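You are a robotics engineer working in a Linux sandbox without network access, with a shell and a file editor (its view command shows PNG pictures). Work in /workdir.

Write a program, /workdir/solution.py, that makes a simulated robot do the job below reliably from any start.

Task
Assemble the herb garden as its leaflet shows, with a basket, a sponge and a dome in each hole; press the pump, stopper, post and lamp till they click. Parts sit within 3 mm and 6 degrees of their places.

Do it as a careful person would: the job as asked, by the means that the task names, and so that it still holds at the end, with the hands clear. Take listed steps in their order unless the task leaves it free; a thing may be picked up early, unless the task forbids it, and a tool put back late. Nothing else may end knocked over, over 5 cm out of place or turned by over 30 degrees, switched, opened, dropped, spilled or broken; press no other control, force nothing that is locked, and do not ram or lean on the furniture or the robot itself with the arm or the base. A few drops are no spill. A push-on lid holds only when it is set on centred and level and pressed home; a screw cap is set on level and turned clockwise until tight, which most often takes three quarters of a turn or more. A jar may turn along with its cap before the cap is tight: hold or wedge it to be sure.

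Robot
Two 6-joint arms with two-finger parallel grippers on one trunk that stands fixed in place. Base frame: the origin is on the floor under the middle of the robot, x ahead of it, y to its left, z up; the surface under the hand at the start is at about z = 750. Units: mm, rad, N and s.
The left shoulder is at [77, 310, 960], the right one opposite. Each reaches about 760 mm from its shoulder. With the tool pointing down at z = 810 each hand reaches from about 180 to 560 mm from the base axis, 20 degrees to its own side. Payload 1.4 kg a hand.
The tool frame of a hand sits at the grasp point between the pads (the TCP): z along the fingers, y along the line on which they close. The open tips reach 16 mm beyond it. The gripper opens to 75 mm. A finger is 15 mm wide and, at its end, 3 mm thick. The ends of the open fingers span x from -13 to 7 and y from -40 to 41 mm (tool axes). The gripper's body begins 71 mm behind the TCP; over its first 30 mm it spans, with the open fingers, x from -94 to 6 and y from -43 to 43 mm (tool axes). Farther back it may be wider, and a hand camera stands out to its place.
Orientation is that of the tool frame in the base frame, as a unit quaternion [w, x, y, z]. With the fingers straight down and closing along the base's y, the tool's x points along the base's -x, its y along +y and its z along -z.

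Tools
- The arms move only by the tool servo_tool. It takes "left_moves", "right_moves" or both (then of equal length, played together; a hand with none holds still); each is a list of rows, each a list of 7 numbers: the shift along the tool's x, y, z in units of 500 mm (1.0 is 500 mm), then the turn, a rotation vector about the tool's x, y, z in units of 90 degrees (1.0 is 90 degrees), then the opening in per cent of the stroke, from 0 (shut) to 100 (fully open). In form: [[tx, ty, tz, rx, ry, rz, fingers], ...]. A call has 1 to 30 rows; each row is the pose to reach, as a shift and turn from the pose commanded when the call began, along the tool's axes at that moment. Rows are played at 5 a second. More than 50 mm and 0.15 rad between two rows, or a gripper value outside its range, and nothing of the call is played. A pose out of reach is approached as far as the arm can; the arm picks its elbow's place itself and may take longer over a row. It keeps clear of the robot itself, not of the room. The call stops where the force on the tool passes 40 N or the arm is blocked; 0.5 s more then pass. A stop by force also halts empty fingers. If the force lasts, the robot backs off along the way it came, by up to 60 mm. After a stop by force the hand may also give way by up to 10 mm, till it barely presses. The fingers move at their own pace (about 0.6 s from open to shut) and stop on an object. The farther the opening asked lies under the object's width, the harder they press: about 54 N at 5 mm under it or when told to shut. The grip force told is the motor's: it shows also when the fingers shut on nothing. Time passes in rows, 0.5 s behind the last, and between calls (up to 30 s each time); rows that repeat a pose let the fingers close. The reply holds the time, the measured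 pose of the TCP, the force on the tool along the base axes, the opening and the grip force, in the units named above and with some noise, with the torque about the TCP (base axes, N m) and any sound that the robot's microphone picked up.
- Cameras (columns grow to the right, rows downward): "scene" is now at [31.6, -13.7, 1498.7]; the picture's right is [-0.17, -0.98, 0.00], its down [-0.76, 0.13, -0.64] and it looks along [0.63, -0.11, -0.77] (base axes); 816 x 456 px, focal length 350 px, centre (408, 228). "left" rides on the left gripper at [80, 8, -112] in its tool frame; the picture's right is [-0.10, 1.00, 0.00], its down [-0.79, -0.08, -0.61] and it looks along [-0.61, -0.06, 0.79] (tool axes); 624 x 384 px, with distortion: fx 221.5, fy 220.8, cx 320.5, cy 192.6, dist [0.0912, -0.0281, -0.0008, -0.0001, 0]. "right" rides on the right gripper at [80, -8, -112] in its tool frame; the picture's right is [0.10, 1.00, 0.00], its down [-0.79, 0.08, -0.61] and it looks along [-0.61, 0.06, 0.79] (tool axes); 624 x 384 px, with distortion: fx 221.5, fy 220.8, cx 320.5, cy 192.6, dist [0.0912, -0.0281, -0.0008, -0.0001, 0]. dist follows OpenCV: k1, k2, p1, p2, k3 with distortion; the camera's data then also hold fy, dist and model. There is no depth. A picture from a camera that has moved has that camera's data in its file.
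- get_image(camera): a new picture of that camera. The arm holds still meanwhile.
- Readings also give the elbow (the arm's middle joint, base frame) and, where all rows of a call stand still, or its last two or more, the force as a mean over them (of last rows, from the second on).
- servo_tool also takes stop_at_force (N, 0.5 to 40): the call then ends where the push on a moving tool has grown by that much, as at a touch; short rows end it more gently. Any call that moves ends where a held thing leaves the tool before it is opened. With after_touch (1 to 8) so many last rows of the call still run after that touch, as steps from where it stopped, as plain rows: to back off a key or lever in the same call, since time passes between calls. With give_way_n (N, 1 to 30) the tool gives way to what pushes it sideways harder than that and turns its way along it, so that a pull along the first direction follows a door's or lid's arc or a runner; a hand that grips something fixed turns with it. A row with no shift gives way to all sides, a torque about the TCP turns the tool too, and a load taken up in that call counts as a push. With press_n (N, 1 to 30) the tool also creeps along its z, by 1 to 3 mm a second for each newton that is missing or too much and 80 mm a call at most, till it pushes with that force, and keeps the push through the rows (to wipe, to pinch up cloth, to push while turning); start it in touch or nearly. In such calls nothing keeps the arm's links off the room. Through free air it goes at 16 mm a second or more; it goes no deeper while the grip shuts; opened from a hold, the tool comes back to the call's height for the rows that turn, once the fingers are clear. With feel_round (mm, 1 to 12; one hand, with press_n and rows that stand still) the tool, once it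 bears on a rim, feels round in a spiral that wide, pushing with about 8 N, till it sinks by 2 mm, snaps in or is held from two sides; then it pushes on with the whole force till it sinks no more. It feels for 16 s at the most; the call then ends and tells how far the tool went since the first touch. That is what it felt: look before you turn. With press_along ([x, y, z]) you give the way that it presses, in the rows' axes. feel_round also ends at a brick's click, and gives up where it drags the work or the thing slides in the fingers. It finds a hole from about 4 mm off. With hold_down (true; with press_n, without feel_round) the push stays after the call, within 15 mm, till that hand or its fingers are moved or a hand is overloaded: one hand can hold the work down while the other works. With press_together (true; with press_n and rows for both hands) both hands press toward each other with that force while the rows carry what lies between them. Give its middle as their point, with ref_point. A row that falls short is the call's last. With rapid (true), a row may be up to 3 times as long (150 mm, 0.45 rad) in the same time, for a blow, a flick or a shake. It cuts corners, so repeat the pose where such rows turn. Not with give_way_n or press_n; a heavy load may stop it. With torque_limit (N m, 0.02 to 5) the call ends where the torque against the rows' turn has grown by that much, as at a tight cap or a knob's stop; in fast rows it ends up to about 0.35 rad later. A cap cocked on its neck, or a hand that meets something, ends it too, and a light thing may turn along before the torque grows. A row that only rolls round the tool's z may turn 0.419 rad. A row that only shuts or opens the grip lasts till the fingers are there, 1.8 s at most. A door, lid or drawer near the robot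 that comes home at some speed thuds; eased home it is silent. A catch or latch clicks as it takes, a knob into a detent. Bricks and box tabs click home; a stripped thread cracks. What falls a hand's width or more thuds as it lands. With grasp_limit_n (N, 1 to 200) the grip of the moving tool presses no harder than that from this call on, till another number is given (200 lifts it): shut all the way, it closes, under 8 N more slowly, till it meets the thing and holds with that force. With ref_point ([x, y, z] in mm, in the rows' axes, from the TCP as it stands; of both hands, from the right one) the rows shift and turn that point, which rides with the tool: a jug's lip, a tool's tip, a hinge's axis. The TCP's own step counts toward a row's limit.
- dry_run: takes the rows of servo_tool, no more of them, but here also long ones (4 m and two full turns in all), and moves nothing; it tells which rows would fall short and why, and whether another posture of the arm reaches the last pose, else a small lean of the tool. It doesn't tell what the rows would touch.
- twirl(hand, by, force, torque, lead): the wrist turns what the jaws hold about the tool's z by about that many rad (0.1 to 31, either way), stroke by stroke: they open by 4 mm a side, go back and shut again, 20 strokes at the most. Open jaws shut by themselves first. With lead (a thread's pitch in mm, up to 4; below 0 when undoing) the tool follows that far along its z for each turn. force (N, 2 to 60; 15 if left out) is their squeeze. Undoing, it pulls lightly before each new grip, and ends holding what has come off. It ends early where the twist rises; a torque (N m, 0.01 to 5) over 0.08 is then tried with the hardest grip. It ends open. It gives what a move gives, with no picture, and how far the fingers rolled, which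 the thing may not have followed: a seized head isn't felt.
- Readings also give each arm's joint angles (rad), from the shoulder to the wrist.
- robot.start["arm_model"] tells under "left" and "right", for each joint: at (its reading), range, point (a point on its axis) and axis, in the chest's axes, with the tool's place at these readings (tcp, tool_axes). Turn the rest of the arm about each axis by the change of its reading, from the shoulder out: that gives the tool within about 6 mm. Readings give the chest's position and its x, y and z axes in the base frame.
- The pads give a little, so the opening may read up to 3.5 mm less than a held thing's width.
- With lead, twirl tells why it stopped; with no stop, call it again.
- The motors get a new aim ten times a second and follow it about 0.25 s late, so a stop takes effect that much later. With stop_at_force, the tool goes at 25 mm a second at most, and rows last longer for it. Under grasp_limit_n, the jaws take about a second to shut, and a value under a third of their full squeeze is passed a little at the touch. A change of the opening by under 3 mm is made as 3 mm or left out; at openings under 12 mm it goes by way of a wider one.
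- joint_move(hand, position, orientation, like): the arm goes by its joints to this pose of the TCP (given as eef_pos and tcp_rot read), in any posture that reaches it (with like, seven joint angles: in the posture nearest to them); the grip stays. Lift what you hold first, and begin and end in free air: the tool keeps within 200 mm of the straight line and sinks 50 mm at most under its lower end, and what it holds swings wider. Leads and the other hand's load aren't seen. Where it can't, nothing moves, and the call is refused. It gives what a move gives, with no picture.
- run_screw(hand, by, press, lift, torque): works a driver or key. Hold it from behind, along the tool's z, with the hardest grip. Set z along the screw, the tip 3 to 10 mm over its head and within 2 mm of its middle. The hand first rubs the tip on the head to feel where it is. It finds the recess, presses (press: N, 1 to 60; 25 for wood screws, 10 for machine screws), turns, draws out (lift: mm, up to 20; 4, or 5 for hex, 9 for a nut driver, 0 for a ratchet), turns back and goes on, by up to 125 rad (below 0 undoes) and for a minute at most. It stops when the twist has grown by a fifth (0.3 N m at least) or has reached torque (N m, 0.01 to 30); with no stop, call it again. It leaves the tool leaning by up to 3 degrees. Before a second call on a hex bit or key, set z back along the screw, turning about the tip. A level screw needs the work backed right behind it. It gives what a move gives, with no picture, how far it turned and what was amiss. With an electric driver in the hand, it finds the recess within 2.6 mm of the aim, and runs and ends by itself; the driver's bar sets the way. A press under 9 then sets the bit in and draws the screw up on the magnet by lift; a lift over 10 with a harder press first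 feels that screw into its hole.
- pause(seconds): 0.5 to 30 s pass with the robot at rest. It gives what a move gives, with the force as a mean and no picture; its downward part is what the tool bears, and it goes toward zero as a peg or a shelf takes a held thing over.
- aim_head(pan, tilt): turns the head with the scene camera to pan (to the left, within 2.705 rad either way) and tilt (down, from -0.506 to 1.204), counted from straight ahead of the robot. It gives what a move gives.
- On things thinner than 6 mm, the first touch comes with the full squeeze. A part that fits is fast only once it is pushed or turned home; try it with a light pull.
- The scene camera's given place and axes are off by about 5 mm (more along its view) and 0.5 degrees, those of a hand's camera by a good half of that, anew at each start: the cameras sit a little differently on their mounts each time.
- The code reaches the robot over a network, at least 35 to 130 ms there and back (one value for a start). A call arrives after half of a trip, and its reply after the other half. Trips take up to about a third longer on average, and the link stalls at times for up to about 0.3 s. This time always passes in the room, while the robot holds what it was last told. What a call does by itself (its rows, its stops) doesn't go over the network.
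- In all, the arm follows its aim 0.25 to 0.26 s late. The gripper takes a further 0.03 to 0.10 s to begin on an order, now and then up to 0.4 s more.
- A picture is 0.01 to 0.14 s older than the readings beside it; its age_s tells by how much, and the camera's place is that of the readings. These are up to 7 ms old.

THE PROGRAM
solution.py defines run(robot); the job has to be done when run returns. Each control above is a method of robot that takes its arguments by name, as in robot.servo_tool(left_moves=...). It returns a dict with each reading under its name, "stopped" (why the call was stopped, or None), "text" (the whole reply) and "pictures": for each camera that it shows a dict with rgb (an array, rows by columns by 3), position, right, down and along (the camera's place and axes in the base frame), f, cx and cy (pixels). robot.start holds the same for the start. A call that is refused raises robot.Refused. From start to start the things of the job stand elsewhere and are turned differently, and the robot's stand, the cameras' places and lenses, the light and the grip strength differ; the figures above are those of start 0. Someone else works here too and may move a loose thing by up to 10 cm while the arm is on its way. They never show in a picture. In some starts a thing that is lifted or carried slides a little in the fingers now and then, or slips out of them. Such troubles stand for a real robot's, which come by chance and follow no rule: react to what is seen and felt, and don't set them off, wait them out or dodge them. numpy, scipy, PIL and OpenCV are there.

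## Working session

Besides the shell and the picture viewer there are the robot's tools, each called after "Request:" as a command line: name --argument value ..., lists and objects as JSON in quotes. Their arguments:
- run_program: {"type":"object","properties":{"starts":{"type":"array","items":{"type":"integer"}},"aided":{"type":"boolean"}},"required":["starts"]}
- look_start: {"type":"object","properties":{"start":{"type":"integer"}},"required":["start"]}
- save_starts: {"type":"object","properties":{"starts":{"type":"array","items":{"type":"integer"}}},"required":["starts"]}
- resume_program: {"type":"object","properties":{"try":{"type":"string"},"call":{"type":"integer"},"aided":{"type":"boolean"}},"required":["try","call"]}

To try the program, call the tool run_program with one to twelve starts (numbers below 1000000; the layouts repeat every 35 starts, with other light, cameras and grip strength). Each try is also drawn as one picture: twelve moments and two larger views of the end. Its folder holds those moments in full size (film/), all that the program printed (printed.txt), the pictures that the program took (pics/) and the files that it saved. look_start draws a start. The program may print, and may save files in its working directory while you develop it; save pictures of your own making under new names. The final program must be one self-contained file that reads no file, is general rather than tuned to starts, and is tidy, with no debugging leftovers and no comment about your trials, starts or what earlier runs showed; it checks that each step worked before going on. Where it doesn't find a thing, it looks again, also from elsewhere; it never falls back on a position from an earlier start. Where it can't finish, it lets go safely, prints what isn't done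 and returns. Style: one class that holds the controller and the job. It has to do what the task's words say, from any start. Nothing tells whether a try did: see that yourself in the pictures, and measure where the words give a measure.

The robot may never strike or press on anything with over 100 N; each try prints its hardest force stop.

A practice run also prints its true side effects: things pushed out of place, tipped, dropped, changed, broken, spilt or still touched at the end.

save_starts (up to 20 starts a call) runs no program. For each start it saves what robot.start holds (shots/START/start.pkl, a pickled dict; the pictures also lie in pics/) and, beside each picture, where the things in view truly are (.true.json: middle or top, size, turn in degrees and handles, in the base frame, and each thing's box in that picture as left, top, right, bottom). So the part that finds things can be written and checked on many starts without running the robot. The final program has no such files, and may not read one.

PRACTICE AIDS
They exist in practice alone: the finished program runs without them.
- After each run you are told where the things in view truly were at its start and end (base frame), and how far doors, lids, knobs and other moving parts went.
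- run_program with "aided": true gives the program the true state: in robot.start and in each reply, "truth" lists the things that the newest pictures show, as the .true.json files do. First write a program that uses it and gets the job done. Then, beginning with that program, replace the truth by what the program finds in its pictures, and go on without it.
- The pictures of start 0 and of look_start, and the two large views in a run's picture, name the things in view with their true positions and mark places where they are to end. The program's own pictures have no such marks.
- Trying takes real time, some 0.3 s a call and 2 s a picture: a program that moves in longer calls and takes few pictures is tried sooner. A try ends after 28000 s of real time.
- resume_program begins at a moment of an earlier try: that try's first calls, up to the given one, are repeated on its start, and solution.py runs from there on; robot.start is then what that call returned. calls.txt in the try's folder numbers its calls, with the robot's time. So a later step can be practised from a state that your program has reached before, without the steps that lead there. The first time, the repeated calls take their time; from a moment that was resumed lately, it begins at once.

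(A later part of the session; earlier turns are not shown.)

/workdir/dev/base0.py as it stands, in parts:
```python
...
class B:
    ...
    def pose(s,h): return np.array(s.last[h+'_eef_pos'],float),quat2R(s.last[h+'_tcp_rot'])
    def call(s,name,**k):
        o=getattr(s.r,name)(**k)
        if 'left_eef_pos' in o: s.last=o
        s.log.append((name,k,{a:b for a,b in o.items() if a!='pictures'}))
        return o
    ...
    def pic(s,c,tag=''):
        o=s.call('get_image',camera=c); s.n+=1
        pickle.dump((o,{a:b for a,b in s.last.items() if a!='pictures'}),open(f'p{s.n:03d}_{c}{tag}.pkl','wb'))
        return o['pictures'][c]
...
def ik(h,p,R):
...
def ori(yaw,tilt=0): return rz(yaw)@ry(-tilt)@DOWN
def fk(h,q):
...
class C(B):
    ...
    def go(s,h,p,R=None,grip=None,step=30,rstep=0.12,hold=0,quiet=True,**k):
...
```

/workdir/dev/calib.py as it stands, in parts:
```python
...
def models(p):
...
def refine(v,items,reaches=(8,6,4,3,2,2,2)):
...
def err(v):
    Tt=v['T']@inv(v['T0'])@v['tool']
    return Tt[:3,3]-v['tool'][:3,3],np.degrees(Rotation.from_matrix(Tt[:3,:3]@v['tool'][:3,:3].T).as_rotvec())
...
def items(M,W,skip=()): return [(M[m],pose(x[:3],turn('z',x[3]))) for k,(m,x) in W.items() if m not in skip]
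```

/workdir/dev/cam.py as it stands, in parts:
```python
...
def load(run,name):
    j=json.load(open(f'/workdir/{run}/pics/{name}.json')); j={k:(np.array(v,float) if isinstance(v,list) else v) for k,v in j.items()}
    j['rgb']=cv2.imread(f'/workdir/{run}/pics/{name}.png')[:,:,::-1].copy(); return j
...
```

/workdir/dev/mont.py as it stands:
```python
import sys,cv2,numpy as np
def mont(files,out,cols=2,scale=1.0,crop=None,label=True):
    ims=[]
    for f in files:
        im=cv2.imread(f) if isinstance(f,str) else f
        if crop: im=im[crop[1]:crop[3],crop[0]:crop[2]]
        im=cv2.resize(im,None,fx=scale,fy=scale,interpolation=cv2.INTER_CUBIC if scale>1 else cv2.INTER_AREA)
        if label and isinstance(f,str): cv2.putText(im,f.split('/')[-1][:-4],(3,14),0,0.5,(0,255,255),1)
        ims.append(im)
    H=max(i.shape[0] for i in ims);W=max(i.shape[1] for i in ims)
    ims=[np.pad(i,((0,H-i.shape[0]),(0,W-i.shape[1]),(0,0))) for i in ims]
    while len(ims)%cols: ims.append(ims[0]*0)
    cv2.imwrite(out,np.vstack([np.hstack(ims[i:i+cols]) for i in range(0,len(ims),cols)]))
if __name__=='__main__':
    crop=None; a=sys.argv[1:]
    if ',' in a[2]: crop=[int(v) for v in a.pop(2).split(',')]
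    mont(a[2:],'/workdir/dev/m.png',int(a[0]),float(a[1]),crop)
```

View /workdir/dev/m.png

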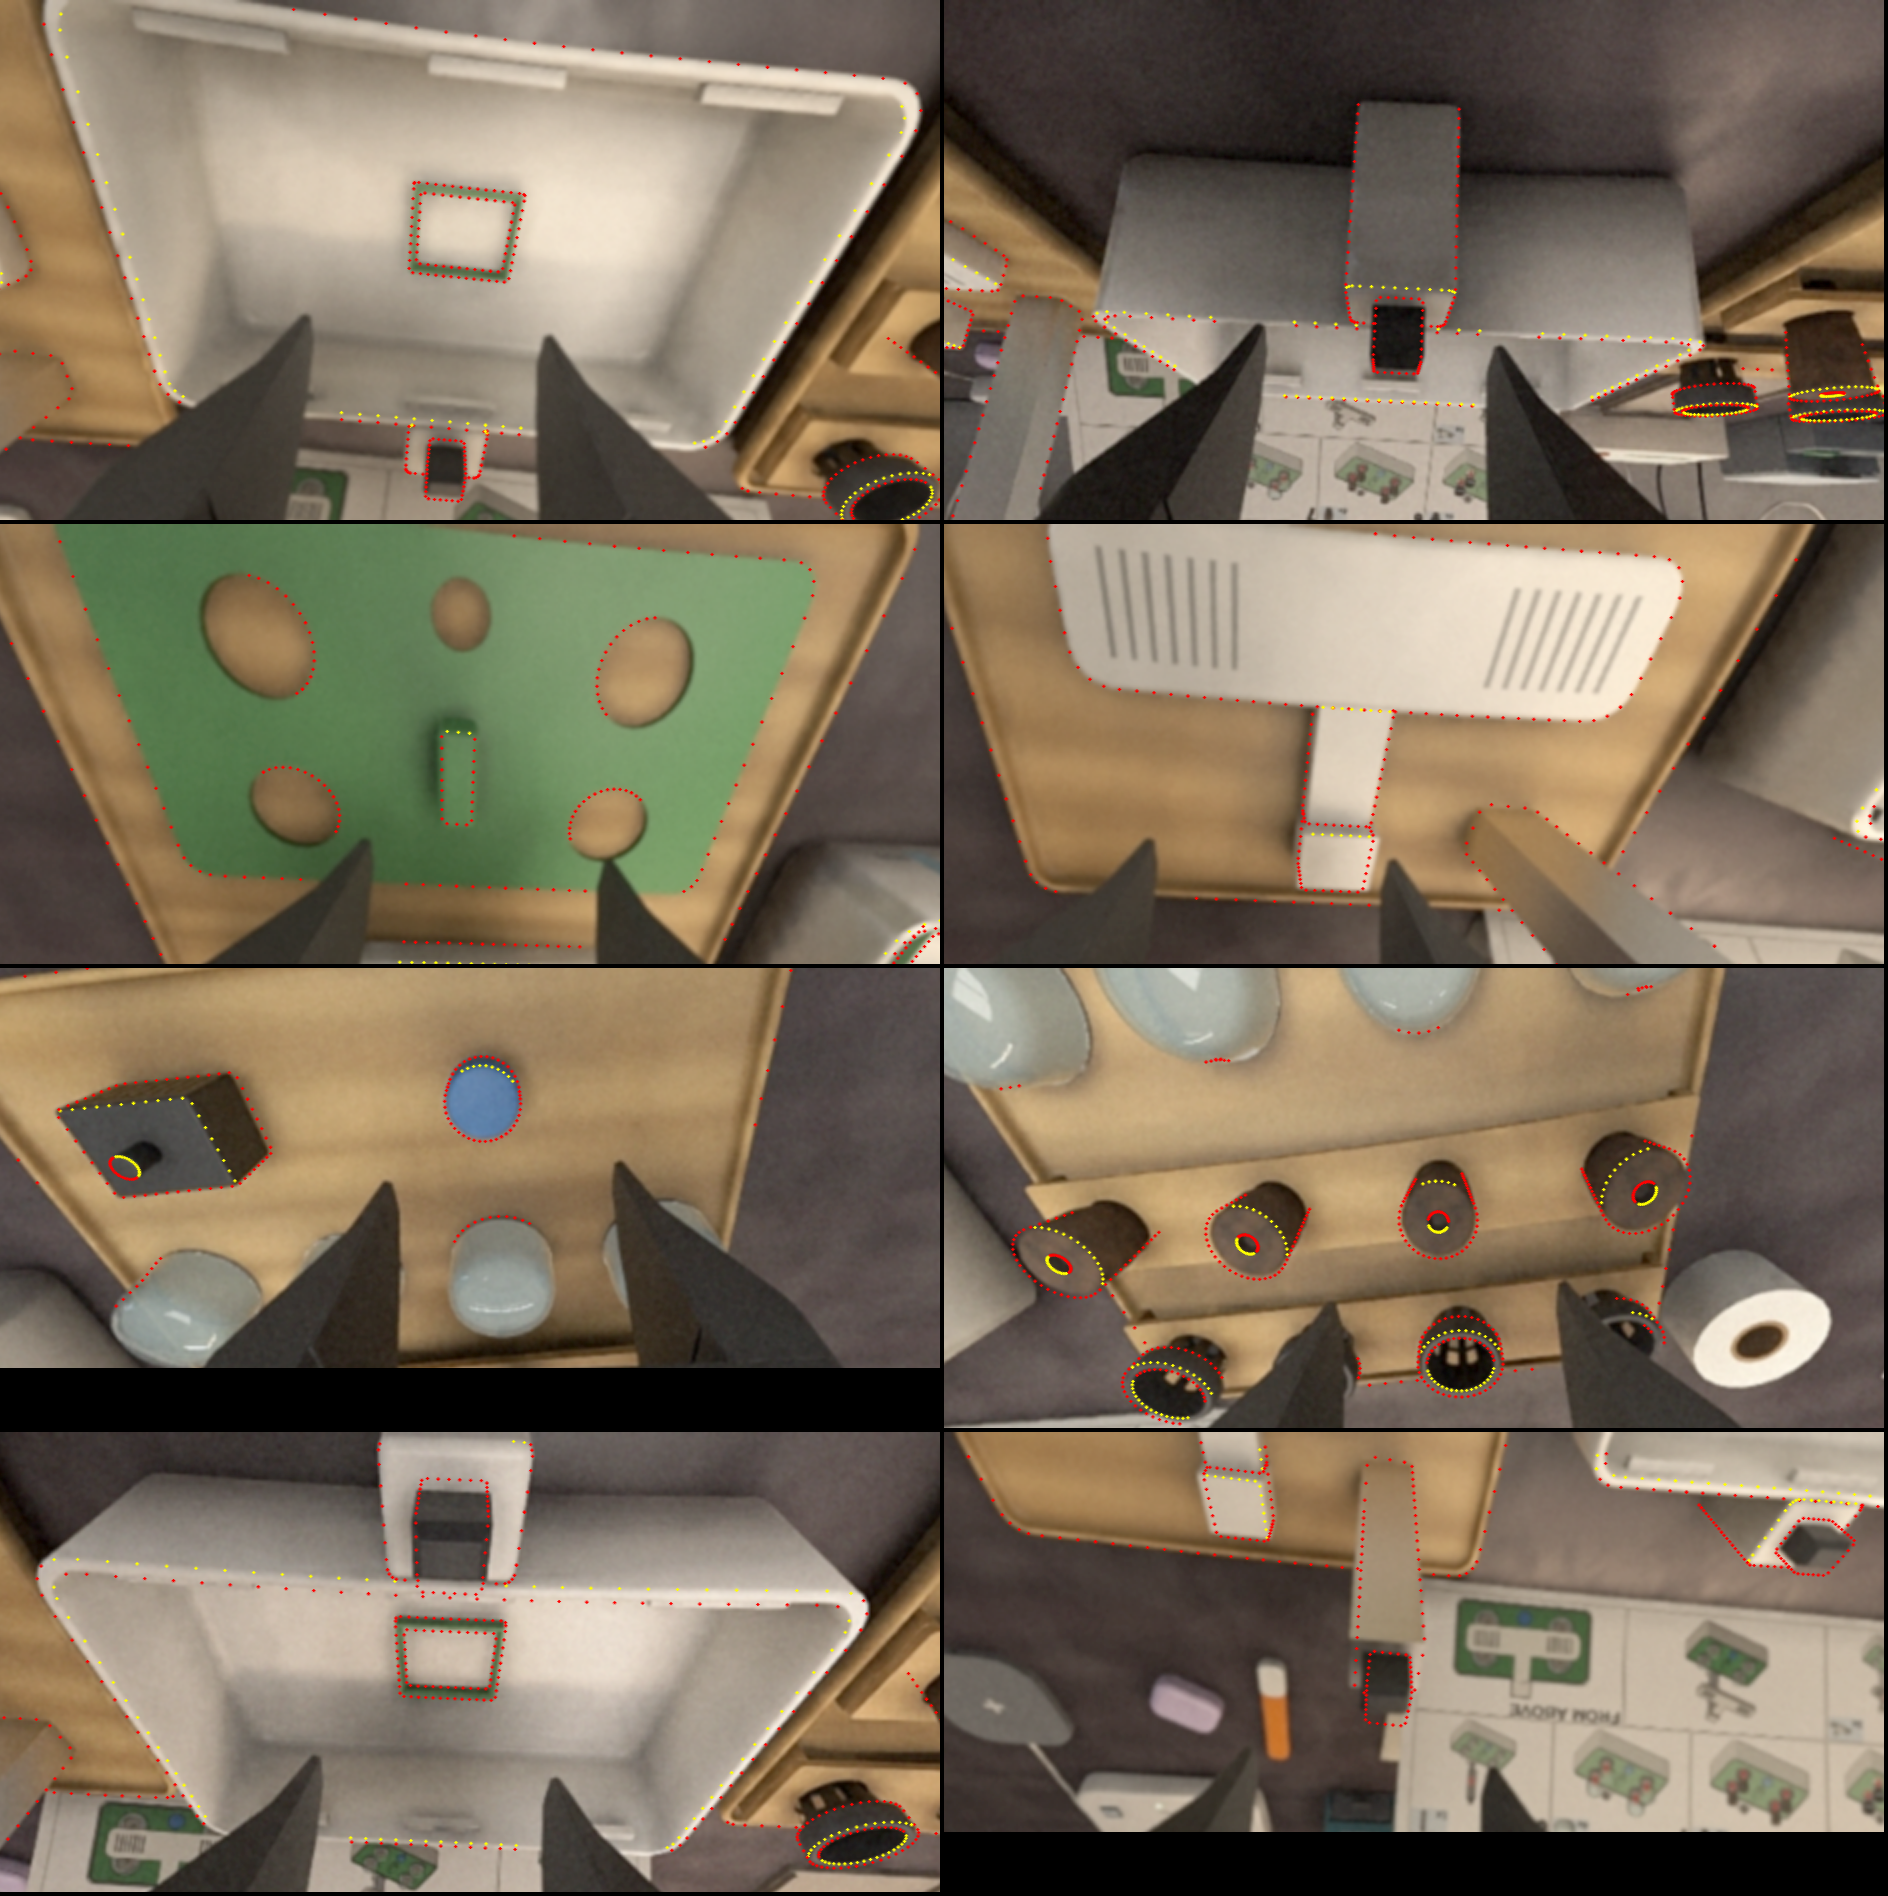

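```bash
cd /workdir/dev; cat > c3.py <<'E'
from bundle import *
exec(open('base0.py').read())
V,WW,PAR=pickle.load(open('c2.pkl','rb'))
V1=pickle.load(open('c1.pkl','rb'))[0]
M=models(PAR); names={v['name'] for v in V}
prev=None
for v in V1:
    if v['name'] not in names: v['T']=v['T0']@inv(prev['T0'])@prev['T']; V.append(v)
    else: prev=[x for x in V if x['name']==v['name']][0]
V.sort(key=lambda v:v['name'])
for v in V:
    if v['cam']=='scene': continue
    refine(v,items(M,WW[v['run']],('post',)),(4,3,2,2,2))
    Tt=v['T']@inv(v['T0'])@v['tool']; q=ik(v['cam'],Tt[:3,3],Tt[:3,:3])[0]
    print(v['name'],v['cam'][0],np.round(v['q_'][:2],2),*[e.round(1) for e in err(v)],np.round(1000*(q-v['q'])).astype(int),v['q'].round(2))
pickle.dump((V,WW,PAR),open('c3.pkl','wb'))
E
python3 c3.py
```

```text
006p002 l [925.     0.79] [-0.2  2.4  5.3] [-0.3  1.4 -1.7] [-10  17 -37  43 -12 -40] [0.31 0.22 1.69 1.24 1.57 0.31]
006p003 l [780.     0.77] [0.6 4.8 4.6] [ 0.2  1.6 -1.7] [-14  16 -36  48 -12 -44] [0.51 0.4  1.73 1.   1.57 0.51]
006p004 l [521.     0.82] [0.8 6.3 4.9] [ 0.5  1.5 -1.7] [-16   9 -29  46  -8 -46] [0.63 0.4  1.86 0.87 1.57 0.63]
006p005 l [393.     0.75] [-1.   2.1  5.2] [-0.4  1.6 -1.8] [ -9   6 -27  43 -15 -40] [0.33 0.3  2.14 0.73 1.58 0.33]
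006p006 l [475.     0.74] [0.2 1.2 5. ] [-0.4  1.5 -2. ] [ -7  16 -42  50 -14 -39] [0.27 0.47 1.74 0.91 1.58 0.27]
006p007 l [652.     0.67] [0.2 0.9 5.2] [-0.4  1.4 -1.9] [ -3  21 -51  52 -12 -37] [0.23 0.73 1.28 1.13 1.57 0.23]
006p008 l [521.     0.58] [-2.1  0.7  4.1] [-0.2  1.6 -2. ] [ -3  26 -63  63 -16 -38] [0.21 0.88 1.02 1.08 1.59 0.21]
006p009 l [409.     0.57] [-3.6  1.3  1.6] [ 0.2  1.4 -2. ] [ -3   8 -22  36 -14 -36] [0.21 0.79 1.17 0.86 1.65 0.2 ]
006p010 l [554.     0.53] [-3.9  3.6 -0.5] [ 0.8  1.7 -1.9] [ -7   3 -15  38 -13 -37] [0.24 0.47 1.72 0.43 1.69 0.2 ]
006p011 r [881.     0.78] [ 3.7  8.5 -1.7] [ 2.2  1.8 -1.2] [ 12  43 -43  45 -24  34] [-0.44  0.3   1.42  1.43  1.57 -0.43]
006p012 r [622.    0.8] [ 2.9  8.7 -1.1] [ 2.1  2.  -1.2] [ 13  41 -48  52 -21  34] [-0.41  0.38  1.67  1.09  1.57 -0.42]
006p013 r [477.     0.82] [ 4.  11.2 -1.3] [ 2.2  2.  -1. ] [ 23  41 -45  51 -21  40] [-0.44  0.38  1.93  0.85  1.57 -0.44]
006p014 r [502.     0.77] [ 2.7  7.6 -1.7] [ 2.2  1.9 -1.2] [  7  52 -76  68 -21  28] [-0.4   0.71  1.16  1.26  1.57 -0.4 ]
006p015 r [213.     0.67] [-1.   8.2 -4.3] [ 2.2  2.6 -1.3] [   5  108 -185  133  -21   27] [-0.36  1.09  0.66  1.4   1.57 -0.36]
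006p016 r [167.     0.59] [ 2.3  9.9 -5.9] [ 2.4  2.6 -0.6] [ 17  43 -59  68  -8  33] [-0.42  0.59  1.65  0.43  1.38 -0.38]
006p017 r [563.     0.76] [ 1.3  6.7 -4.5] [ 2.1  2.4 -0.9] [ 10  43 -40  42 -14  32] [-0.32  0.16  1.72  0.92  1.45 -0.3 ]
006p018 r [420.     0.72] [ 1.1  5.2 -4.1] [ 1.9  2.5 -0.9] [  5  46 -49  50 -13  26] [-0.22  0.24  1.49  1.05  1.49 -0.21]
006p019 r [254.     0.56] [-1.5  2.9 -3.9] [ 1.8  2.1 -0.9] [ -4  37 -48  50 -21  19] [-0.16  0.56  1.02  1.22  1.52 -0.15]
006p020 r [269.     0.78] [ 3.4 -2.7 -5.4] [ 0.8  2.3 -0.3] [-19  43 -43  36 -26   0] [0.18 0.08 1.88 0.67 2.09 0.74]
006p021 r [827.     0.76] [ 1.8 -2.2 -3.2] [-0.2  2.8 -1.1] [-11  56 -75  65 -10   9] [0.34 0.46 1.19 1.25 1.67 0.35]
006p022 r [929.     0.75] [ 2.6  0.3 -0.9] [-0.4  2.5 -1. ] [  -6   68 -105   81   -8   12] [0.33 0.72 1.04 1.38 1.57 0.32]
006p023 r [676.     0.78] [ 1.9 -0.4 -1.4] [-0.4  2.6 -1. ] [ -6  54 -76  67  -8   9] [0.33 0.69 1.37 1.11 1.57 0.32]
006p024 r [401.     0.69] [ 0.4  0.1 -2.3] [-0.1  2.6 -0.8] [ -5  59 -93  78 -11  11] [0.31 0.74 1.08 1.13 1.61 0.31]
006p025 r [250.     0.43] [-9.  -2.3  2.8] [ 2.3 -4.8  0.4] [  -4 -147  248 -194  -15   -6] [0.3  0.79 1.06 1.04 1.65 0.29]
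006p026 r [223.     0.75] [ 1.3 -2.7 -7.5] [-0.2  2.5 -0.7] [-11  38 -42  47  -9  10] [0.37 0.32 1.91 0.26 1.8  0.29]
006p027 r [492.     0.79] [-3.6 -5.4 -2.4] [-0.6  2.2 -1.2] [-13  20 -19  36 -11  10] [ 0.48  0.64  1.2   1.29  1.58 -0.73]
006p028 r [1076.      0.77] [3.7 0.5 0.2] [-0.6  2.1 -1. ] [ -5  62 -94  70  -4  10] [0.36 0.76 1.09 1.5  1.49 0.33]
007p001 r [1120.      0.73] [-0.8 -0.8 -3.4] [-0.3  0.9 -3.6] [  1  16 -12  23  14  62] [0.57 0.37 1.67 0.79 1.74 0.55]
007p002 r [818.     0.66] [ 1.8 -3.7 -4.4] [ 0.7  0.9 -3.6] [-10  19 -15  23  11  60] [0.65 0.26 2.13 0.18 1.96 0.54]
007p003 r [635.     0.56] [ 2.5 -4.4 -5.3] [ 0.4  0.6 -3.4] [-12  20  -9  10  14  50] [0.71 0.26 2.28 0.06 1.99 0.58]
007p004 r [580.     0.66] [-4.3 -1.9 -5.1] [ 0.3  3.1 -3.2] [-2 16 -7 23 14 60] [ 0.31  0.1   2.39  0.04  1.23 -0.45]
007p005 r [678.     0.72] [-0.9 -0.4 -3.2] [-0.6  0.9 -3.8] [  2  21 -24  30  19  66] [0.47 0.72 1.26 0.91 1.7  0.45]
007p015 r [852.     0.78] [-1.8  0.4 -3.5] [-0.4  1.  -3.8] [  3  16 -11  21  16  65] [0.37 0.52 1.4  0.97 1.67 0.36]
007p016 r [853.     0.78] [-0.8 -1.1 -3.6] [-0.3  1.  -3.9] [ -2  17 -12  21  15  66] [0.38 0.52 1.4  0.97 1.67 0.36]
007p017 r [885.    0.8] [-0.9 -1.6 -3. ] [-0.3  0.9 -4. ] [-4 14 -9 20 14 66] [0.39 0.53 1.4  0.99 1.68 0.38]
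007p018 r [892.     0.79] [-0.9 -1.5 -3. ] [-0.4  0.8 -4. ] [ -2  13 -10  19  15  65] [0.4  0.53 1.38 1.01 1.69 0.39]
007p019 r [883.    0.8] [-0.3 -1.6 -2.8] [-0.4  0.7 -4. ] [ -4  17 -16  22  15  65] [0.42 0.55 1.37 1.02 1.71 0.41]
007p020 r [881.    0.8] [-1.7  0.3 -2.9] [-0.5  0.7 -3.7] [  2  16 -15  24  15  66] [0.42 0.55 1.37 1.02 1.71 0.4 ]
007p021 r [867.    0.8] [-1.2  0.5 -2.4] [-0.4  0.9 -4. ] [  2  19 -22  29  15  72] [0.4  0.55 1.37 1.02 1.7  0.39]
007p022 r [873.     0.79] [-1.7  0.5 -3.4] [-0.5  0.9 -3.8] [  3  18 -14  23  17  67] [0.38 0.53 1.4  1.   1.68 0.37]
007p023 r [874.     0.78] [-1.8  0.5 -3.3] [-0.4  0.9 -3.8] [  2  16 -12  23  15  68] [0.37 0.52 1.41 0.98 1.67 0.36]
007p024 r [886.     0.78] [-1.7  0.5 -3.1] [-0.3  1.1 -3.8] [  2  19 -17  26  14  66] [0.35 0.5  1.43 0.96 1.65 0.34]
007p025 r [897.     0.78] [-1.9  0.6 -3.1] [-0.3  1.1 -3.8] [  3  15 -14  23  14  66] [0.33 0.49 1.44 0.96 1.64 0.32]
007p026 r [895.     0.79] [-1.  -1.4 -3.2] [-0.2  1.2 -4. ] [ -3  15 -12  22  14  64] [0.34 0.49 1.44 0.95 1.64 0.32]
007p027 r [913.     0.78] [-1.1 -1.2 -2.5] [-0.2  1.1 -4. ] [ -4  16 -15  25  13  65] [0.35 0.49 1.43 0.97 1.64 0.34]
007p028 r [904.     0.78] [-1.2 -1.4 -2.7] [-0.2  1.  -4. ] [ -3  15 -12  23  12  66] [0.37 0.5  1.42 0.97 1.66 0.35]
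007p029 r [901.     0.79] [-1.  -1.7 -2.7] [-0.3  0.9 -4. ] [ -3  14 -14  23  14  66] [0.39 0.52 1.4  1.   1.68 0.37]
007p030 r [891.     0.79] [-0.8 -1.5 -2.9] [-0.4  0.8 -3.9] [ -4  17 -16  25  14  65] [0.4  0.53 1.38 1.01 1.7  0.39]
007p031 l [823.     0.59] [ 1.2 -1.3 11.5] [-1.8 -5.9  0.2] [  -1  -88   82 -111   -8    9] [ 0.2   0.22  1.77  0.92  0.73 -1.25]
007p038 l [426.     0.46] [-0.5 -6.   5. ] [-1.7 -5.1 -0.1] [ 19 -84  82 -89   2  17] [0.3  0.36 2.   0.77 1.57 0.3 ]
007p040 l [455.     0.46] [-0.4 -6.4  4.8] [-1.6 -5.  -0.1] [ 19 -82  79 -87   0  18] [0.3  0.36 2.   0.77 1.58 0.3 ]
007p042 l [459.     0.46] [-0.5 -6.4  5. ] [-1.7 -5.  -0.1] [ 20 -83  81 -87   1  18] [0.3  0.36 2.   0.77 1.58 0.3 ]
007p044 l [463.     0.44] [-0.7 -6.5  4.8] [-1.6 -5.1 -0.1] [ 21 -88  86 -93   2  18] [0.3  0.37 2.   0.77 1.57 0.3 ]
007p046 l [460.     0.43] [-0.7 -6.5  4.8] [-1.6 -5.1 -0.1] [ 21 -85  84 -91   0  17] [0.3  0.37 2.   0.77 1.57 0.3 ]
```

```bash
cd /workdir
cat dev/base0.py > solution.py; cat >> solution.py <<'E'
def run(robot):
    b=C(robot); v=b.v
    np.set_printoptions(suppress=True,linewidth=160)
    # tank body centre (408,-153), yaw -91; take it by the bracket
    v('right',[400,-200,950],0,10,False)
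    v('right',[491,-154,890],0,10); v('right',[491,-154,822],0,10,step=10)
    v('right',[491,-154,822],0,10,False,grip=0);o=b.call('pause',seconds=1);print(o['right_opening'],o['right_force'],o['right_moment']); b.pic('right')
    v('right',[491,-154,862],0,10,step=10);o=b.call('pause',seconds=1);print(o['right_opening'],o['right_force'],o['right_moment']); b.pic('scene')
    print([t for t in b.last['truth'] if t['name']=='garden tank'])
    v('right',[370,-200,862],-60,10,step=10,rstep=0.06);b.pic('scene')
    print([t for t in b.last['truth'] if t['name']=='garden tank'])
    v('right',[370,-200,822],-60,10,False,step=6);v('right',[370,-200,822],-60,10,False,grip=100);v('right',[370,-200,950],-60,10)
    v('right',[350,-445,950],0,10);v('right',[470,-480,880],0,10)
    print([t for t in b.log[-1][2]['truth'] if 'lamp' in t['name'] or 'grow' in t['name']])
    v('right',[350,-445,1000],0,10,False)
    pickle.dump(b.log,open('log.pkl','wb'))
E
```

```text
(no output)
```

Request:
run_program --starts '[24]' --aided true

```text
start 24: the program ran to its end; ended at 30 s after 24 calls; force stops 0; side effects: none; picture: runs/008_start24/film.png
truly, at the start (base frame, mm): garden tank middle [423.0, -153.0, 798.0], turned -91.0 degrees; planting deck middle [298.0, -445.0, 787.0], turned -90.0 degrees; net basket middle [500.0, 271.0, 798.0], turned -90.0 degrees; seed sponge middle [428.0, 271.0, 802.0], turned -90.0 degrees; sprouting dome middle [352.0, 273.0, 792.0], turned -90.0 degrees; net basket middle [500.0, 200.0, 798.0], turned -90.0 degrees; seed sponge middle [428.0, 200.0, 802.0], turned -90.0 degrees; sprouting dome middle [352.0, 201.0, 792.0], turned -90.0 degrees; net basket middle [500.0, 129.0, 798.0], turned -90.0 degrees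; seed sponge middle [428.0, 129.0, 802.0], turned -90.0 degrees; sprouting dome middle [352.0, 129.0, 792.0], turned -90.0 degrees; net basket middle [500.0, 58.0, 798.0], turned -90.0 degrees; seed sponge middle [428.0, 58.0, 802.0], turned -90.0 degrees; sprouting dome middle [352.0, 56.0, 792.0], turned -90.0 degrees; water pump middle [270.0, 95.0, 795.0], turned -90.0 degrees; filler stopper middle [270.0, 205.0, 784.0], turned -90.0 degrees
truly, at the end (base frame, mm): garden tank middle [331.0, -153.0, 798.0], turned -150.0 degrees; planting deck middle [298.0, -445.0, 787.0], turned -90.0 degrees; net basket middle [500.0, 271.0, 798.0], turned -90.0 degrees; seed sponge middle [428.0, 271.0, 802.0], turned -90.0 degrees; sprouting dome middle [352.0, 273.0, 792.0], turned -90.0 degrees; net basket middle [500.0, 200.0, 798.0], turned -90.0 degrees; seed sponge middle [428.0, 200.0, 802.0], turned -90.0 degrees; sprouting dome middle [352.0, 201.0, 792.0], turned -90.0 degrees; net basket middle [500.0, 129.0, 798.0], turned -90.0 degrees; seed sponge middle [428.0, 129.0, 802.0], turned -90.0 degrees; sprouting dome middle [352.0, 129.0, 792.0], turned -90.0 degrees; net basket middle [500.0, 58.0, 798.0], turned -90.0 degrees; seed sponge middle [428.0, 58.0, 802.0], turned -90.0 degrees; sprouting dome middle [352.0, 56.0, 792.0], turned -90.0 degrees; water pump middle [270.0, 95.0, 795.0], turned -90.0 degrees; filler stopper middle [270.0, 205.0, 784.0], turned -90.0 degrees
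35.8 [1.7, 0.5, 1.6] [-0.05, 0.23, 0.03]
35.8 [-5.9, -1.8, -9.3] [0.08, -0.66, 0.03]
[{'name': 'garden tank', 'centre': [427.0, -157.0, 807.0], 'size': [240.0, 165.0, 97.0], 'yaw': -91.0, 'tilt': 2, 'foot_top_z': [754.0, 861.0]}]
[{'name': 'garden tank', 'centre': [333.0, -148.0, 811.0], 'size': [240.0, 165.0, 97.0], 'yaw': -150.0, 'tilt': 6, 'foot_top_z': [748.0, 874.0]}]
[]
```

```bash
cd /workdir
python3 - <<'E'
exec(open('/workdir/dev/base0.py').read())
np.set_printoptions(suppress=True,linewidth=160,precision=2)
for n,k,o in pickle.load(open('runs/008_start24/log.pkl','rb')):
    if n!='servo_tool': continue
    h='right'; p,R=k['cmd']; q=np.delete(o[h+'_joint angles'],2); qc=ik(h,p,R)[0]
    print(np.round(o[h+'_eef_pos']-p,1),np.round((q-qc)*1000).astype(int),o[h+'_force'],o[h+'_moment'],o['right_finger_force'],o['time_s'])
E
python3 dev/mont.py 3 0.9 $(ls runs/008_start24/pics/*.png | tail -n +4)
```

```text
[-2.1  3.8  2.6] [ 9 -8  1  5 -4  7] [-5.5, -0.3, -0.9] [0.03, 0.0, -0.06] 0.0 1.8
[-2.  -0.4  5.2] [ -3 -23  17  -5  -7  -7] [-7.2, -4.2, -0.8] [0.06, -0.03, 0.06] 0.0 3.5
[2.1 1.  8.2] [ -1 -13 -10  11  -7  -5] [0.0, -0.3, 1.8] [0.02, 0.06, 0.05] 0.0 5.8
[2.1 4.1 6.5] [  2 -13  -3  -3 -12   2] [2.5, 0.6, 2.0] [0.03, 0.32, 0.0] 55.9 7.4
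[  3.7   0.4 -20.3] [  1  23  43 -75   9   2] [-5.5, -2.2, -9.1] [0.09, -0.64, -0.02] 56.1 10.8
[ -1.5  -2.3 -15.8] [  9  46   6 -22  25  -7] [3.4, 2.6, -7.8] [-0.23, -0.33, 0.08] 56.1 17.2
[-1.9 -6.3  9.6] [-16 -22 -13  41   2 -30] [-2.1, -4.8, 5.7] [0.8, -0.51, 0.2] 55.9 19.7
[ 2.3 -2.   4.2] [ -7  -9  -7   7   2 -11] [1.0, -0.4, 1.5] [-0.03, 0.06, 0.06] 0.0 21.0
[ 0.2 -1.8 -7.4] [ -5  19   8 -10   2  -7] [-0.4, -1.0, -2.7] [0.0, -0.07, 0.06] 0.2 22.8
[0.2 0.7 1.1] [ 4 -7  4 -3  7  8] [-3.6, 2.5, -1.5] [-0.08, -0.01, -0.02] 0.1 25.6
[-1.9  2.4  2.8] [  3 -27  36 -20   1   3] [-11.5, 3.9, -0.7] [-0.03, -0.11, 0.08] 0.0 27.7
[ 3.2  0.7 -2.5] [  8   6   3 -13   7  11] [3.4, -0.7, 2.4] [-0.01, -0.01, 0.0] 0.0 29.9
```

View /workdir/dev/m.png

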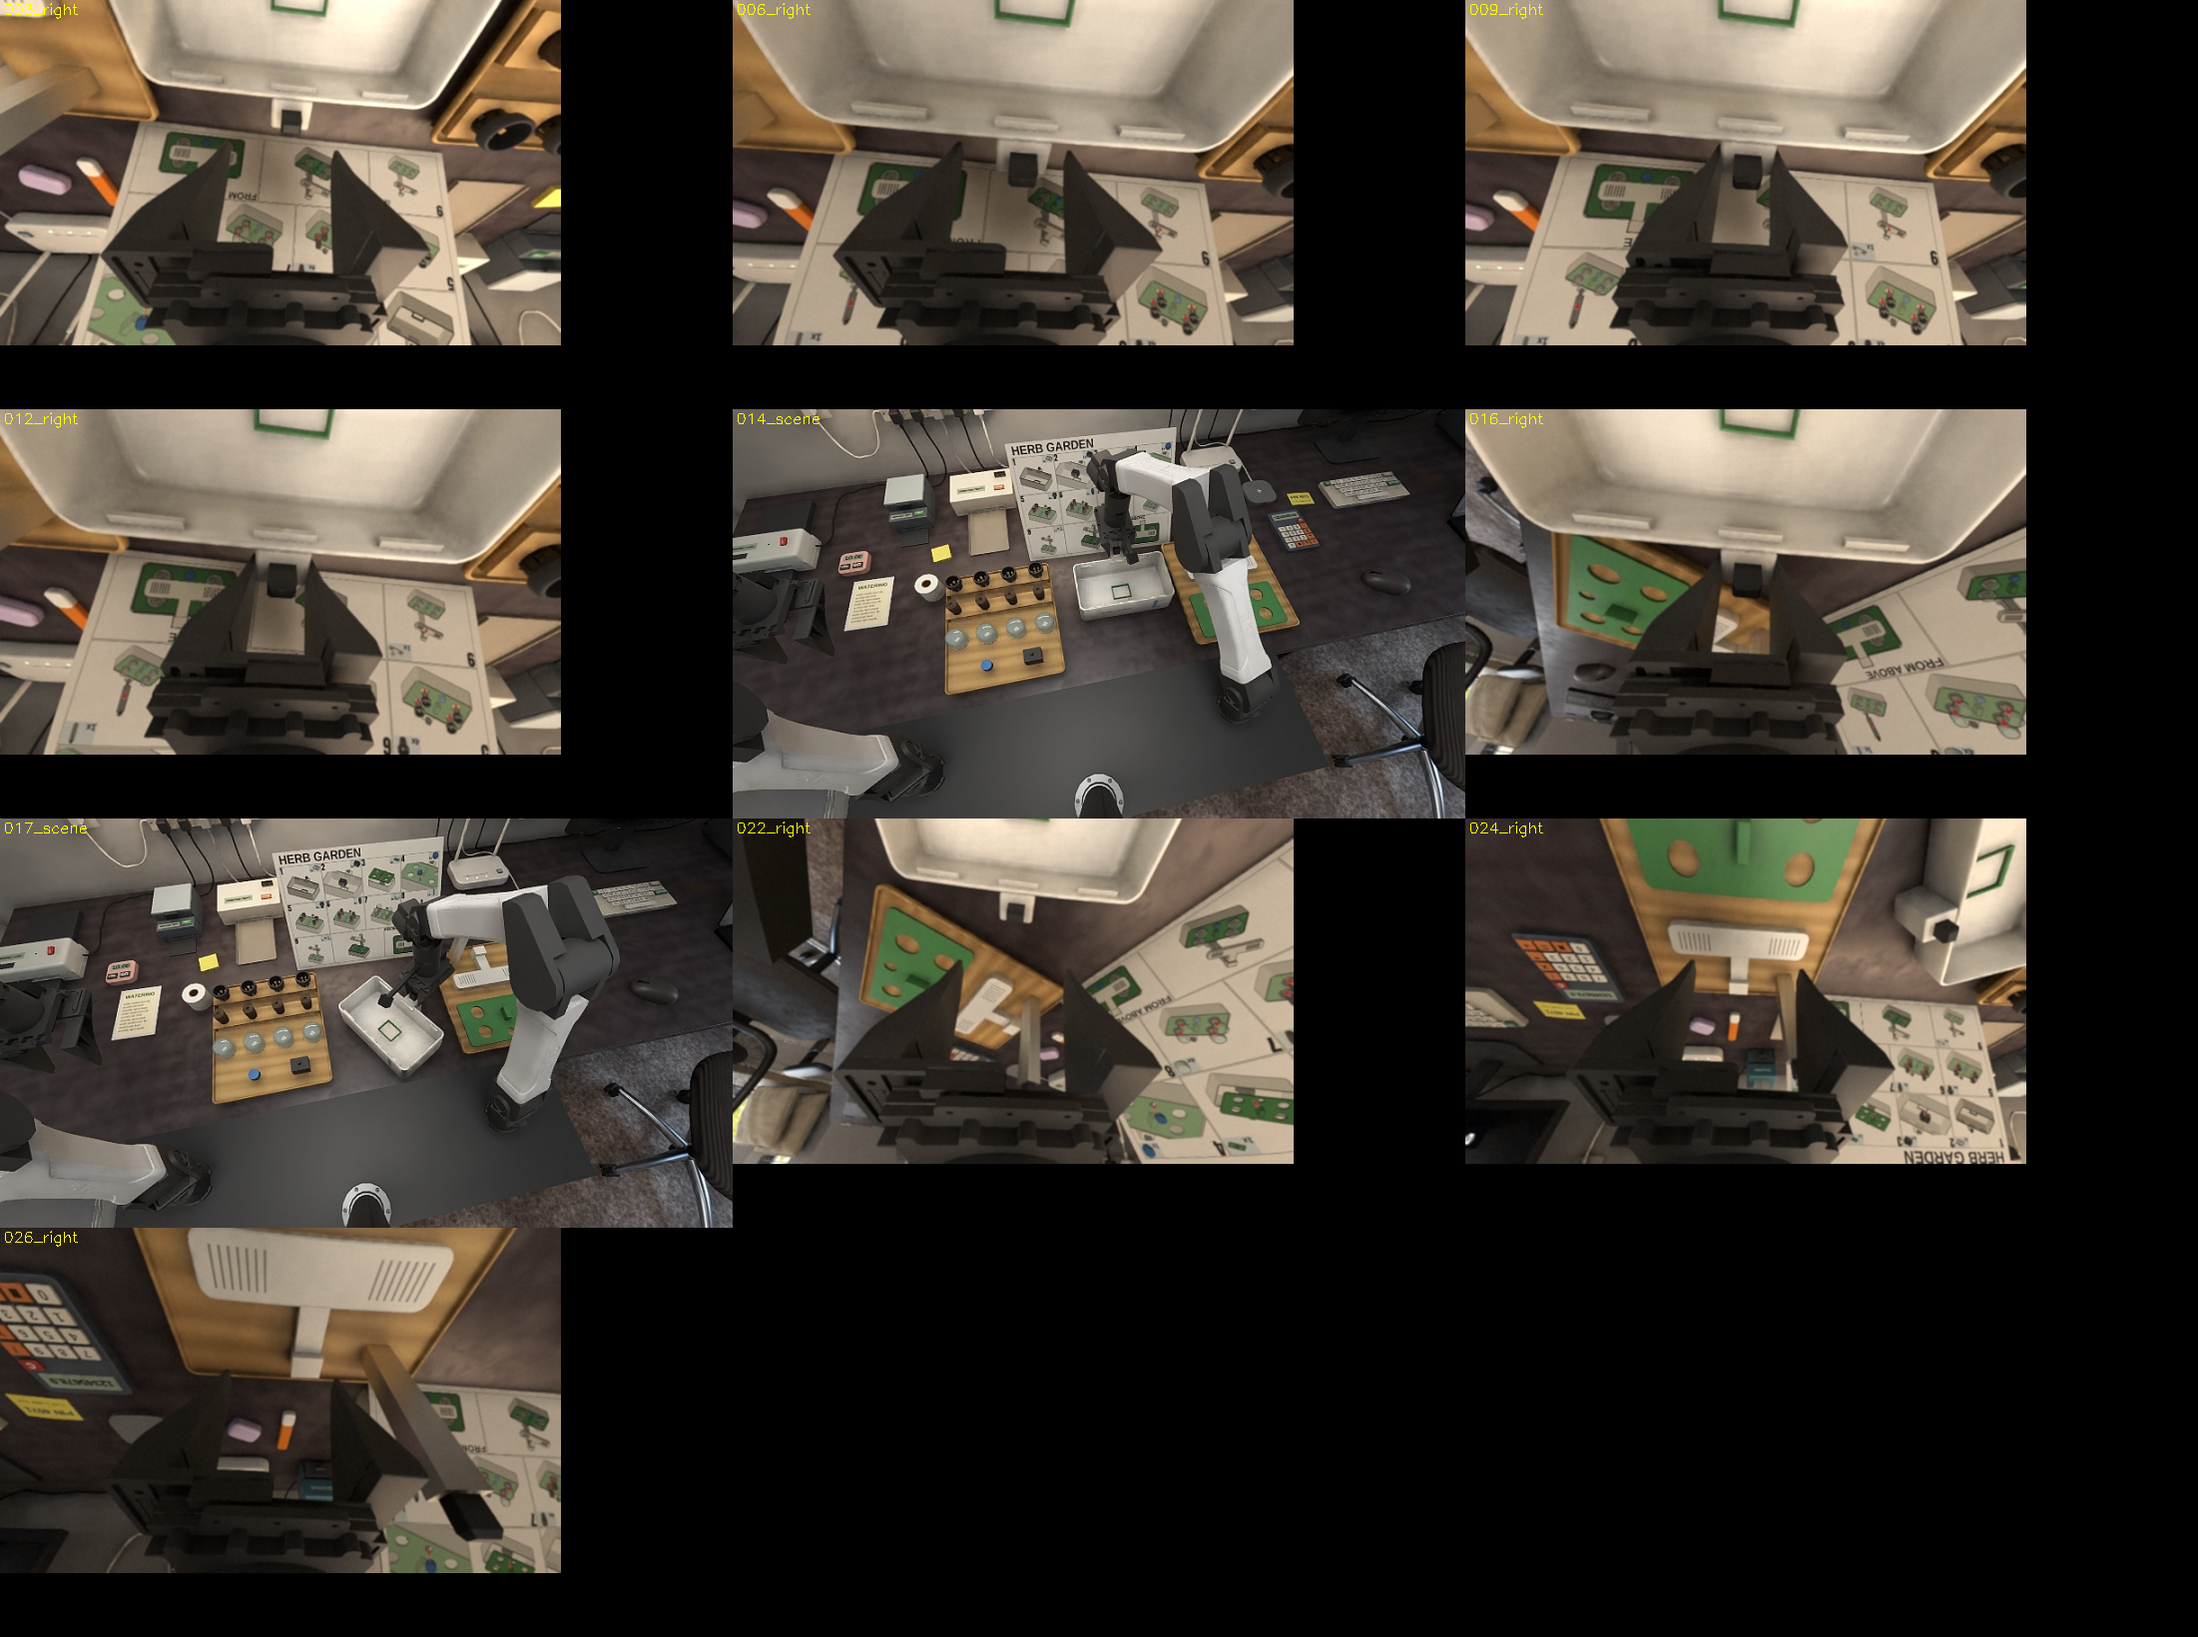

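```bash
cd /workdir; cat dev/base0.py > solution.py; cat >> solution.py <<'E'
BAND=np.array([6,15,11,10,10,8])*1e-3
def playq(b,h,qs):
    p0,R0=b.cmd[h]; rows=[]
    for q in qs:
        p,R=fk(h,q); rows.append([float(v) for v in [*(R0.T@(p-p0)/500),*(Rot.from_matrix(R0.T@R).as_rotvec()/(np.pi/2)),b.grip[h]]])
    o=b.call('servo_tool',**{h+'_moves':rows}); b.cmd[h]=(p,R); return o
def run(robot):
    b=C(robot); v=b.v
    np.set_printoptions(suppress=True,linewidth=160,precision=1)
    v('right',[150,-560,1000],-40,0,False); b.pic('scene')
    h='left'; v(h,[350,100,950],-30,20,False); b.pic(h)
    rs=np.random.RandomState(0)
    def e(p,q):
        return f"{b.pose(h)[0]-p} {np.round((b.q(h)-q)*1000).astype(int)}"
    for mode in ('dither','dither2','iter','run'):
      for i in range(6):
        p=np.array([330,-150,890.])+rs.uniform(-20,20,3); R=ori(-57,30); q=ik(h,p,R)[0]
        b.go(h,p+rs.uniform(-20,20,3)+[0,0,30],R); t=b.last['time_s']
        if mode.startswith('dither'):
            b.go(h,p,R)
            amp=np.linspace(1.8,0.3,8) if mode=='dither' else np.linspace(1.6,0.5,16)
            playq(b,h,[q+BAND*a*(-1)**k*np.array([1,1,-1,1,1,1]) for k,a in enumerate(amp)]+[q])
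            s=e(p,q)
        elif mode=='iter':
            b.go(h,p,R); s=''
            for k in range(4):
                d=q-b.q(h); qc=ik(h,*b.cmd[h])[0]; u=qc-b.q(h)
                qn=np.where(np.abs(d)<0.002,qc,np.where(u*np.sign(d)>0.6*BAND,qc+0.8*d,q+0.7*BAND*np.sign(d)))
                playq(b,h,[qn]); s+=str((b.pose(h)[0]-p)[:2])
            s+=e(p,q)
        else:
            p1=p+[0,0,25]; b.go(h,p1,R); q1=ik(h,p1,R)[0]; sg=np.sign(q-q1); 
            back=q-sg*np.maximum(np.abs(q-q1),0.012)
            playq(b,h,[back-sg*BAND]*2)
            playq(b,h,[back+(q-back)*k/4+sg*BAND*0.85 for k in range(1,5)]); s=e(p,q)
        t=b.last['time_s']-t
        p2=p-[0,0,10]; q2=ik(h,p2,R)[0]; qc=ik(h,*b.cmd[h])[0]
        sg=np.sign(q2-q)*(np.abs(q2-q)>0.004)
        qe=np.where(sg!=0,q2+sg*BAND*0.85,qc)
        playq(b,h,[qe-(q2-q)*0.5,qe])
        print(mode,round(t,1),s,'| down',e(p2,q2))
    pickle.dump(b.log,open('log.pkl','wb'))
E
```

```text
(no output)
```

Request:
run_program --starts '[4]'

```text
start 4: the program ran to its end; ended at 150 s after 124 calls; force stops 0; side effects: none; picture: runs/009_start4/film.png
truly, at the start (base frame, mm): garden tank middle [468.0, -254.0, 798.0], turned -90.0 degrees; planting deck middle [348.0, -545.0, 787.0], turned -90.0 degrees; net basket middle [550.0, 171.0, 798.0], turned -90.0 degrees; seed sponge middle [478.0, 171.0, 802.0], turned -90.0 degrees; sprouting dome middle [402.0, 173.0, 792.0], turned -90.0 degrees; net basket middle [550.0, 100.0, 798.0], turned -90.0 degrees; seed sponge middle [478.0, 100.0, 802.0], turned -90.0 degrees; sprouting dome middle [402.0, 101.0, 792.0], turned -90.0 degrees; net basket middle [550.0, 29.0, 798.0], turned -90.0 degrees; seed sponge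 middle [478.0, 29.0, 802.0], turned -90.0 degrees; sprouting dome middle [402.0, 29.0, 792.0], turned -90.0 degrees; net basket middle [550.0, -42.0, 798.0], turned -90.0 degrees; seed sponge middle [478.0, -42.0, 802.0], turned -90.0 degrees; sprouting dome middle [402.0, -44.0, 792.0], turned -90.0 degrees; water pump middle [320.0, -5.0, 795.0], turned -90.0 degrees; filler stopper middle [320.0, 105.0, 784.0], turned -90.0 degrees
truly, at the end (base frame, mm): garden tank middle [468.0, -254.0, 798.0], turned -90.0 degrees; planting deck middle [348.0, -545.0, 787.0], turned -90.0 degrees; net basket middle [550.0, 171.0, 798.0], turned -90.0 degrees; seed sponge middle [478.0, 171.0, 802.0], turned -90.0 degrees; sprouting dome middle [402.0, 173.0, 792.0], turned -90.0 degrees; net basket middle [550.0, 100.0, 798.0], turned -90.0 degrees; seed sponge middle [478.0, 100.0, 802.0], turned -90.0 degrees; sprouting dome middle [402.0, 101.0, 792.0], turned -90.0 degrees; net basket middle [550.0, 29.0, 798.0], turned -90.0 degrees; seed sponge middle [478.0, 29.0, 802.0], turned -90.0 degrees; sprouting dome middle [402.0, 29.0, 792.0], turned -90.0 degrees; net basket middle [550.0, -42.0, 798.0], turned -90.0 degrees; seed sponge middle [478.0, -42.0, 802.0], turned -90.0 degrees; sprouting dome middle [402.0, -44.0, 792.0], turned -90.0 degrees; water pump middle [320.0, -5.0, 795.0], turned -90.0 degrees; filler stopper middle [320.0, 105.0, 784.0], turned -90.0 degrees
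dither 3.5 [ 0.4  0.3 -2.4] [ 0  2  3 -4  1  1] | down [-0.8  0.9 -1.1] [0 1 3 0 1 3]
dither 3.3 [-0.1  0.4 -0.9] [ 0  2 -1  2 -1 -2] | down [-0.1  0.4 -0.1] [ 0  1  0  1 -1  0]
dither 3.4 [-0.5  0.6 -3.7] [ 1  5  3 -3  0  1] | down [ 0.5 -0.   2.1] [-1 -2 -5  7  0  1]
dither 3.4 [-0.7  1.  -4.2] [ 0  8  0  2 -3  0] | down [-0.5  0.9 -3.8] [ 0  2 10 -7 -3  0]
dither 3.3 [-0.2  1.8 -2.3] [0 0 5 1 3 1] | down [0.4 0.3 0.8] [-2 -3  2  0  1  1]
dither 3.4 [-0.9  0.  -3.1] [ 1  7 -2  3  0  2] | down [-1.3 -0.3 -1. ] [3 1 2 0 0 2]
dither2 4.8 [-1.1  1.1 -3.1] [ 0  3  4  1 -1  1] | down [-0.6  1.8 -3.1] [-2  0 10 -3  1  2]
dither2 4.7 [-0.7  0.9 -4.8] [ 0  8 -1  2  0 -1] | down [-0.3  0.3 -2.8] [ 0  6 -3  3  1 -1]
dither2 5.0 [-0.3  2.4 -5.1] [-2  4 11 -3  0  2] | down [-0.2  0.6 -1.1] [-1 -3  9 -6  2  2]
dither2 4.8 [ 0.4 -0.8 -0.4] [ 1  3 -1 -2  1 -1] | down [ 0.3 -0.4  1.5] [-1 -3  2 -3  1 -1]
dither2 4.9 [-0.4  1.2 -2.6] [-1  4  0  4 -1 -1] | down [-0.3  1.2 -2.8] [-1  1  9 -5  1 -1]
dither2 5.0 [-0.4  1.3 -1.4] [-2 -1  7 -1 -2  1] | down [-0.3  0.2  3.4] [ 0 -4 -7  9  0  1]
iter 4.1 [-0.1  0.7][-0.9  1.1][1.  0.2][0.4 1.1][ 0.4  1.1 -0.5] [-1  3 -1  4  3  2] | down [ 1.2 -0.9  3.5] [ -1  -2 -10   5   3   2]
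iter 4.2 [-0.   1.4][-0.4  1.9][0.4 0.2][ 0.8 -1.5][ 0.8 -1.5  1. ] [ 1  4 -9  2  1 -2] | down [-0.4  0.8 -2. ] [  1  -3  15 -10   1  -1]
iter 4.1 [-0.5  1.2][-0.7  1.4][ 0.4 -0.2][0.  0.9][ 0.   0.9 -4.4] [-2  6  4 -5 -1  0] | down [-0.8  0.7 -2.6] [-1  2  7 -5 -3  0]
iter 3.9 [-0.5  1. ][-0.   1.3][-0.9  0.3][1.2 1.3][ 1.2  1.3 -0.7] [-2  0  1  2  4 -1] | down [1.5 1.2 1.2] [-3 -4  1  3  4 -1]
iter 3.9 [ 0.5 -0.5][ 1.8 -0.7][-4.3  3.2][-0.7  3.9][-0.7  3.9 -5.7] [-2  4  9  6  2 -4] | down [ 0.5  0.7 -2.7] [-2  6 -3  3  2 -4]
iter 4.1 [-0.6  0.1][-1.3  0.7][-0.5  1.4][-0.4 -0.2][-0.4 -0.2  1.1] [ 2 -1 -5  6  1  1] | down [-0.2 -0.2  2.5] [ 1 -8  5 -2  1  1]
run 3.2 [-1.   1.3 -0.6] [-1 -3  5  0 -6 -1] | down [-0.2  0.9 -0.4] [-3 -2  6 -1 -6 -1]
run 3.1 [ 0.8  1.6 -0. ] [-4  0  0  4 -1 -6] | down [0.7 0.9 1.4] [-2 -1 -4  6 -1 -4]
run 3.2 [ 0.4  2.7 -0.8] [ -4 -10  20 -11  -4  -8] | down [ 0.7  1.8 -0.1] [ -4  -9  18 -13  -4  -6]
run 3.2 [-3.1  0.4 -1.4] [ 3 -6 14 -8 -3  4] | down [-3.1 -0.3 -0. ] [ 5 -4  4  0 -3  4]
run 3.1 [-0.5  1.7  0.3] [ 0 -5  5  2 -2 -1] | down [ 0.1  0.6 -0.5] [ 0  1 -2  4 -2 -1]
run 3.1 [-2.2 -0.1 -0.9] [  4  -6  16 -11   4   6] | down [-2.2 -1.1  0.2] [ 5 -4  5 -3  4  6]
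```

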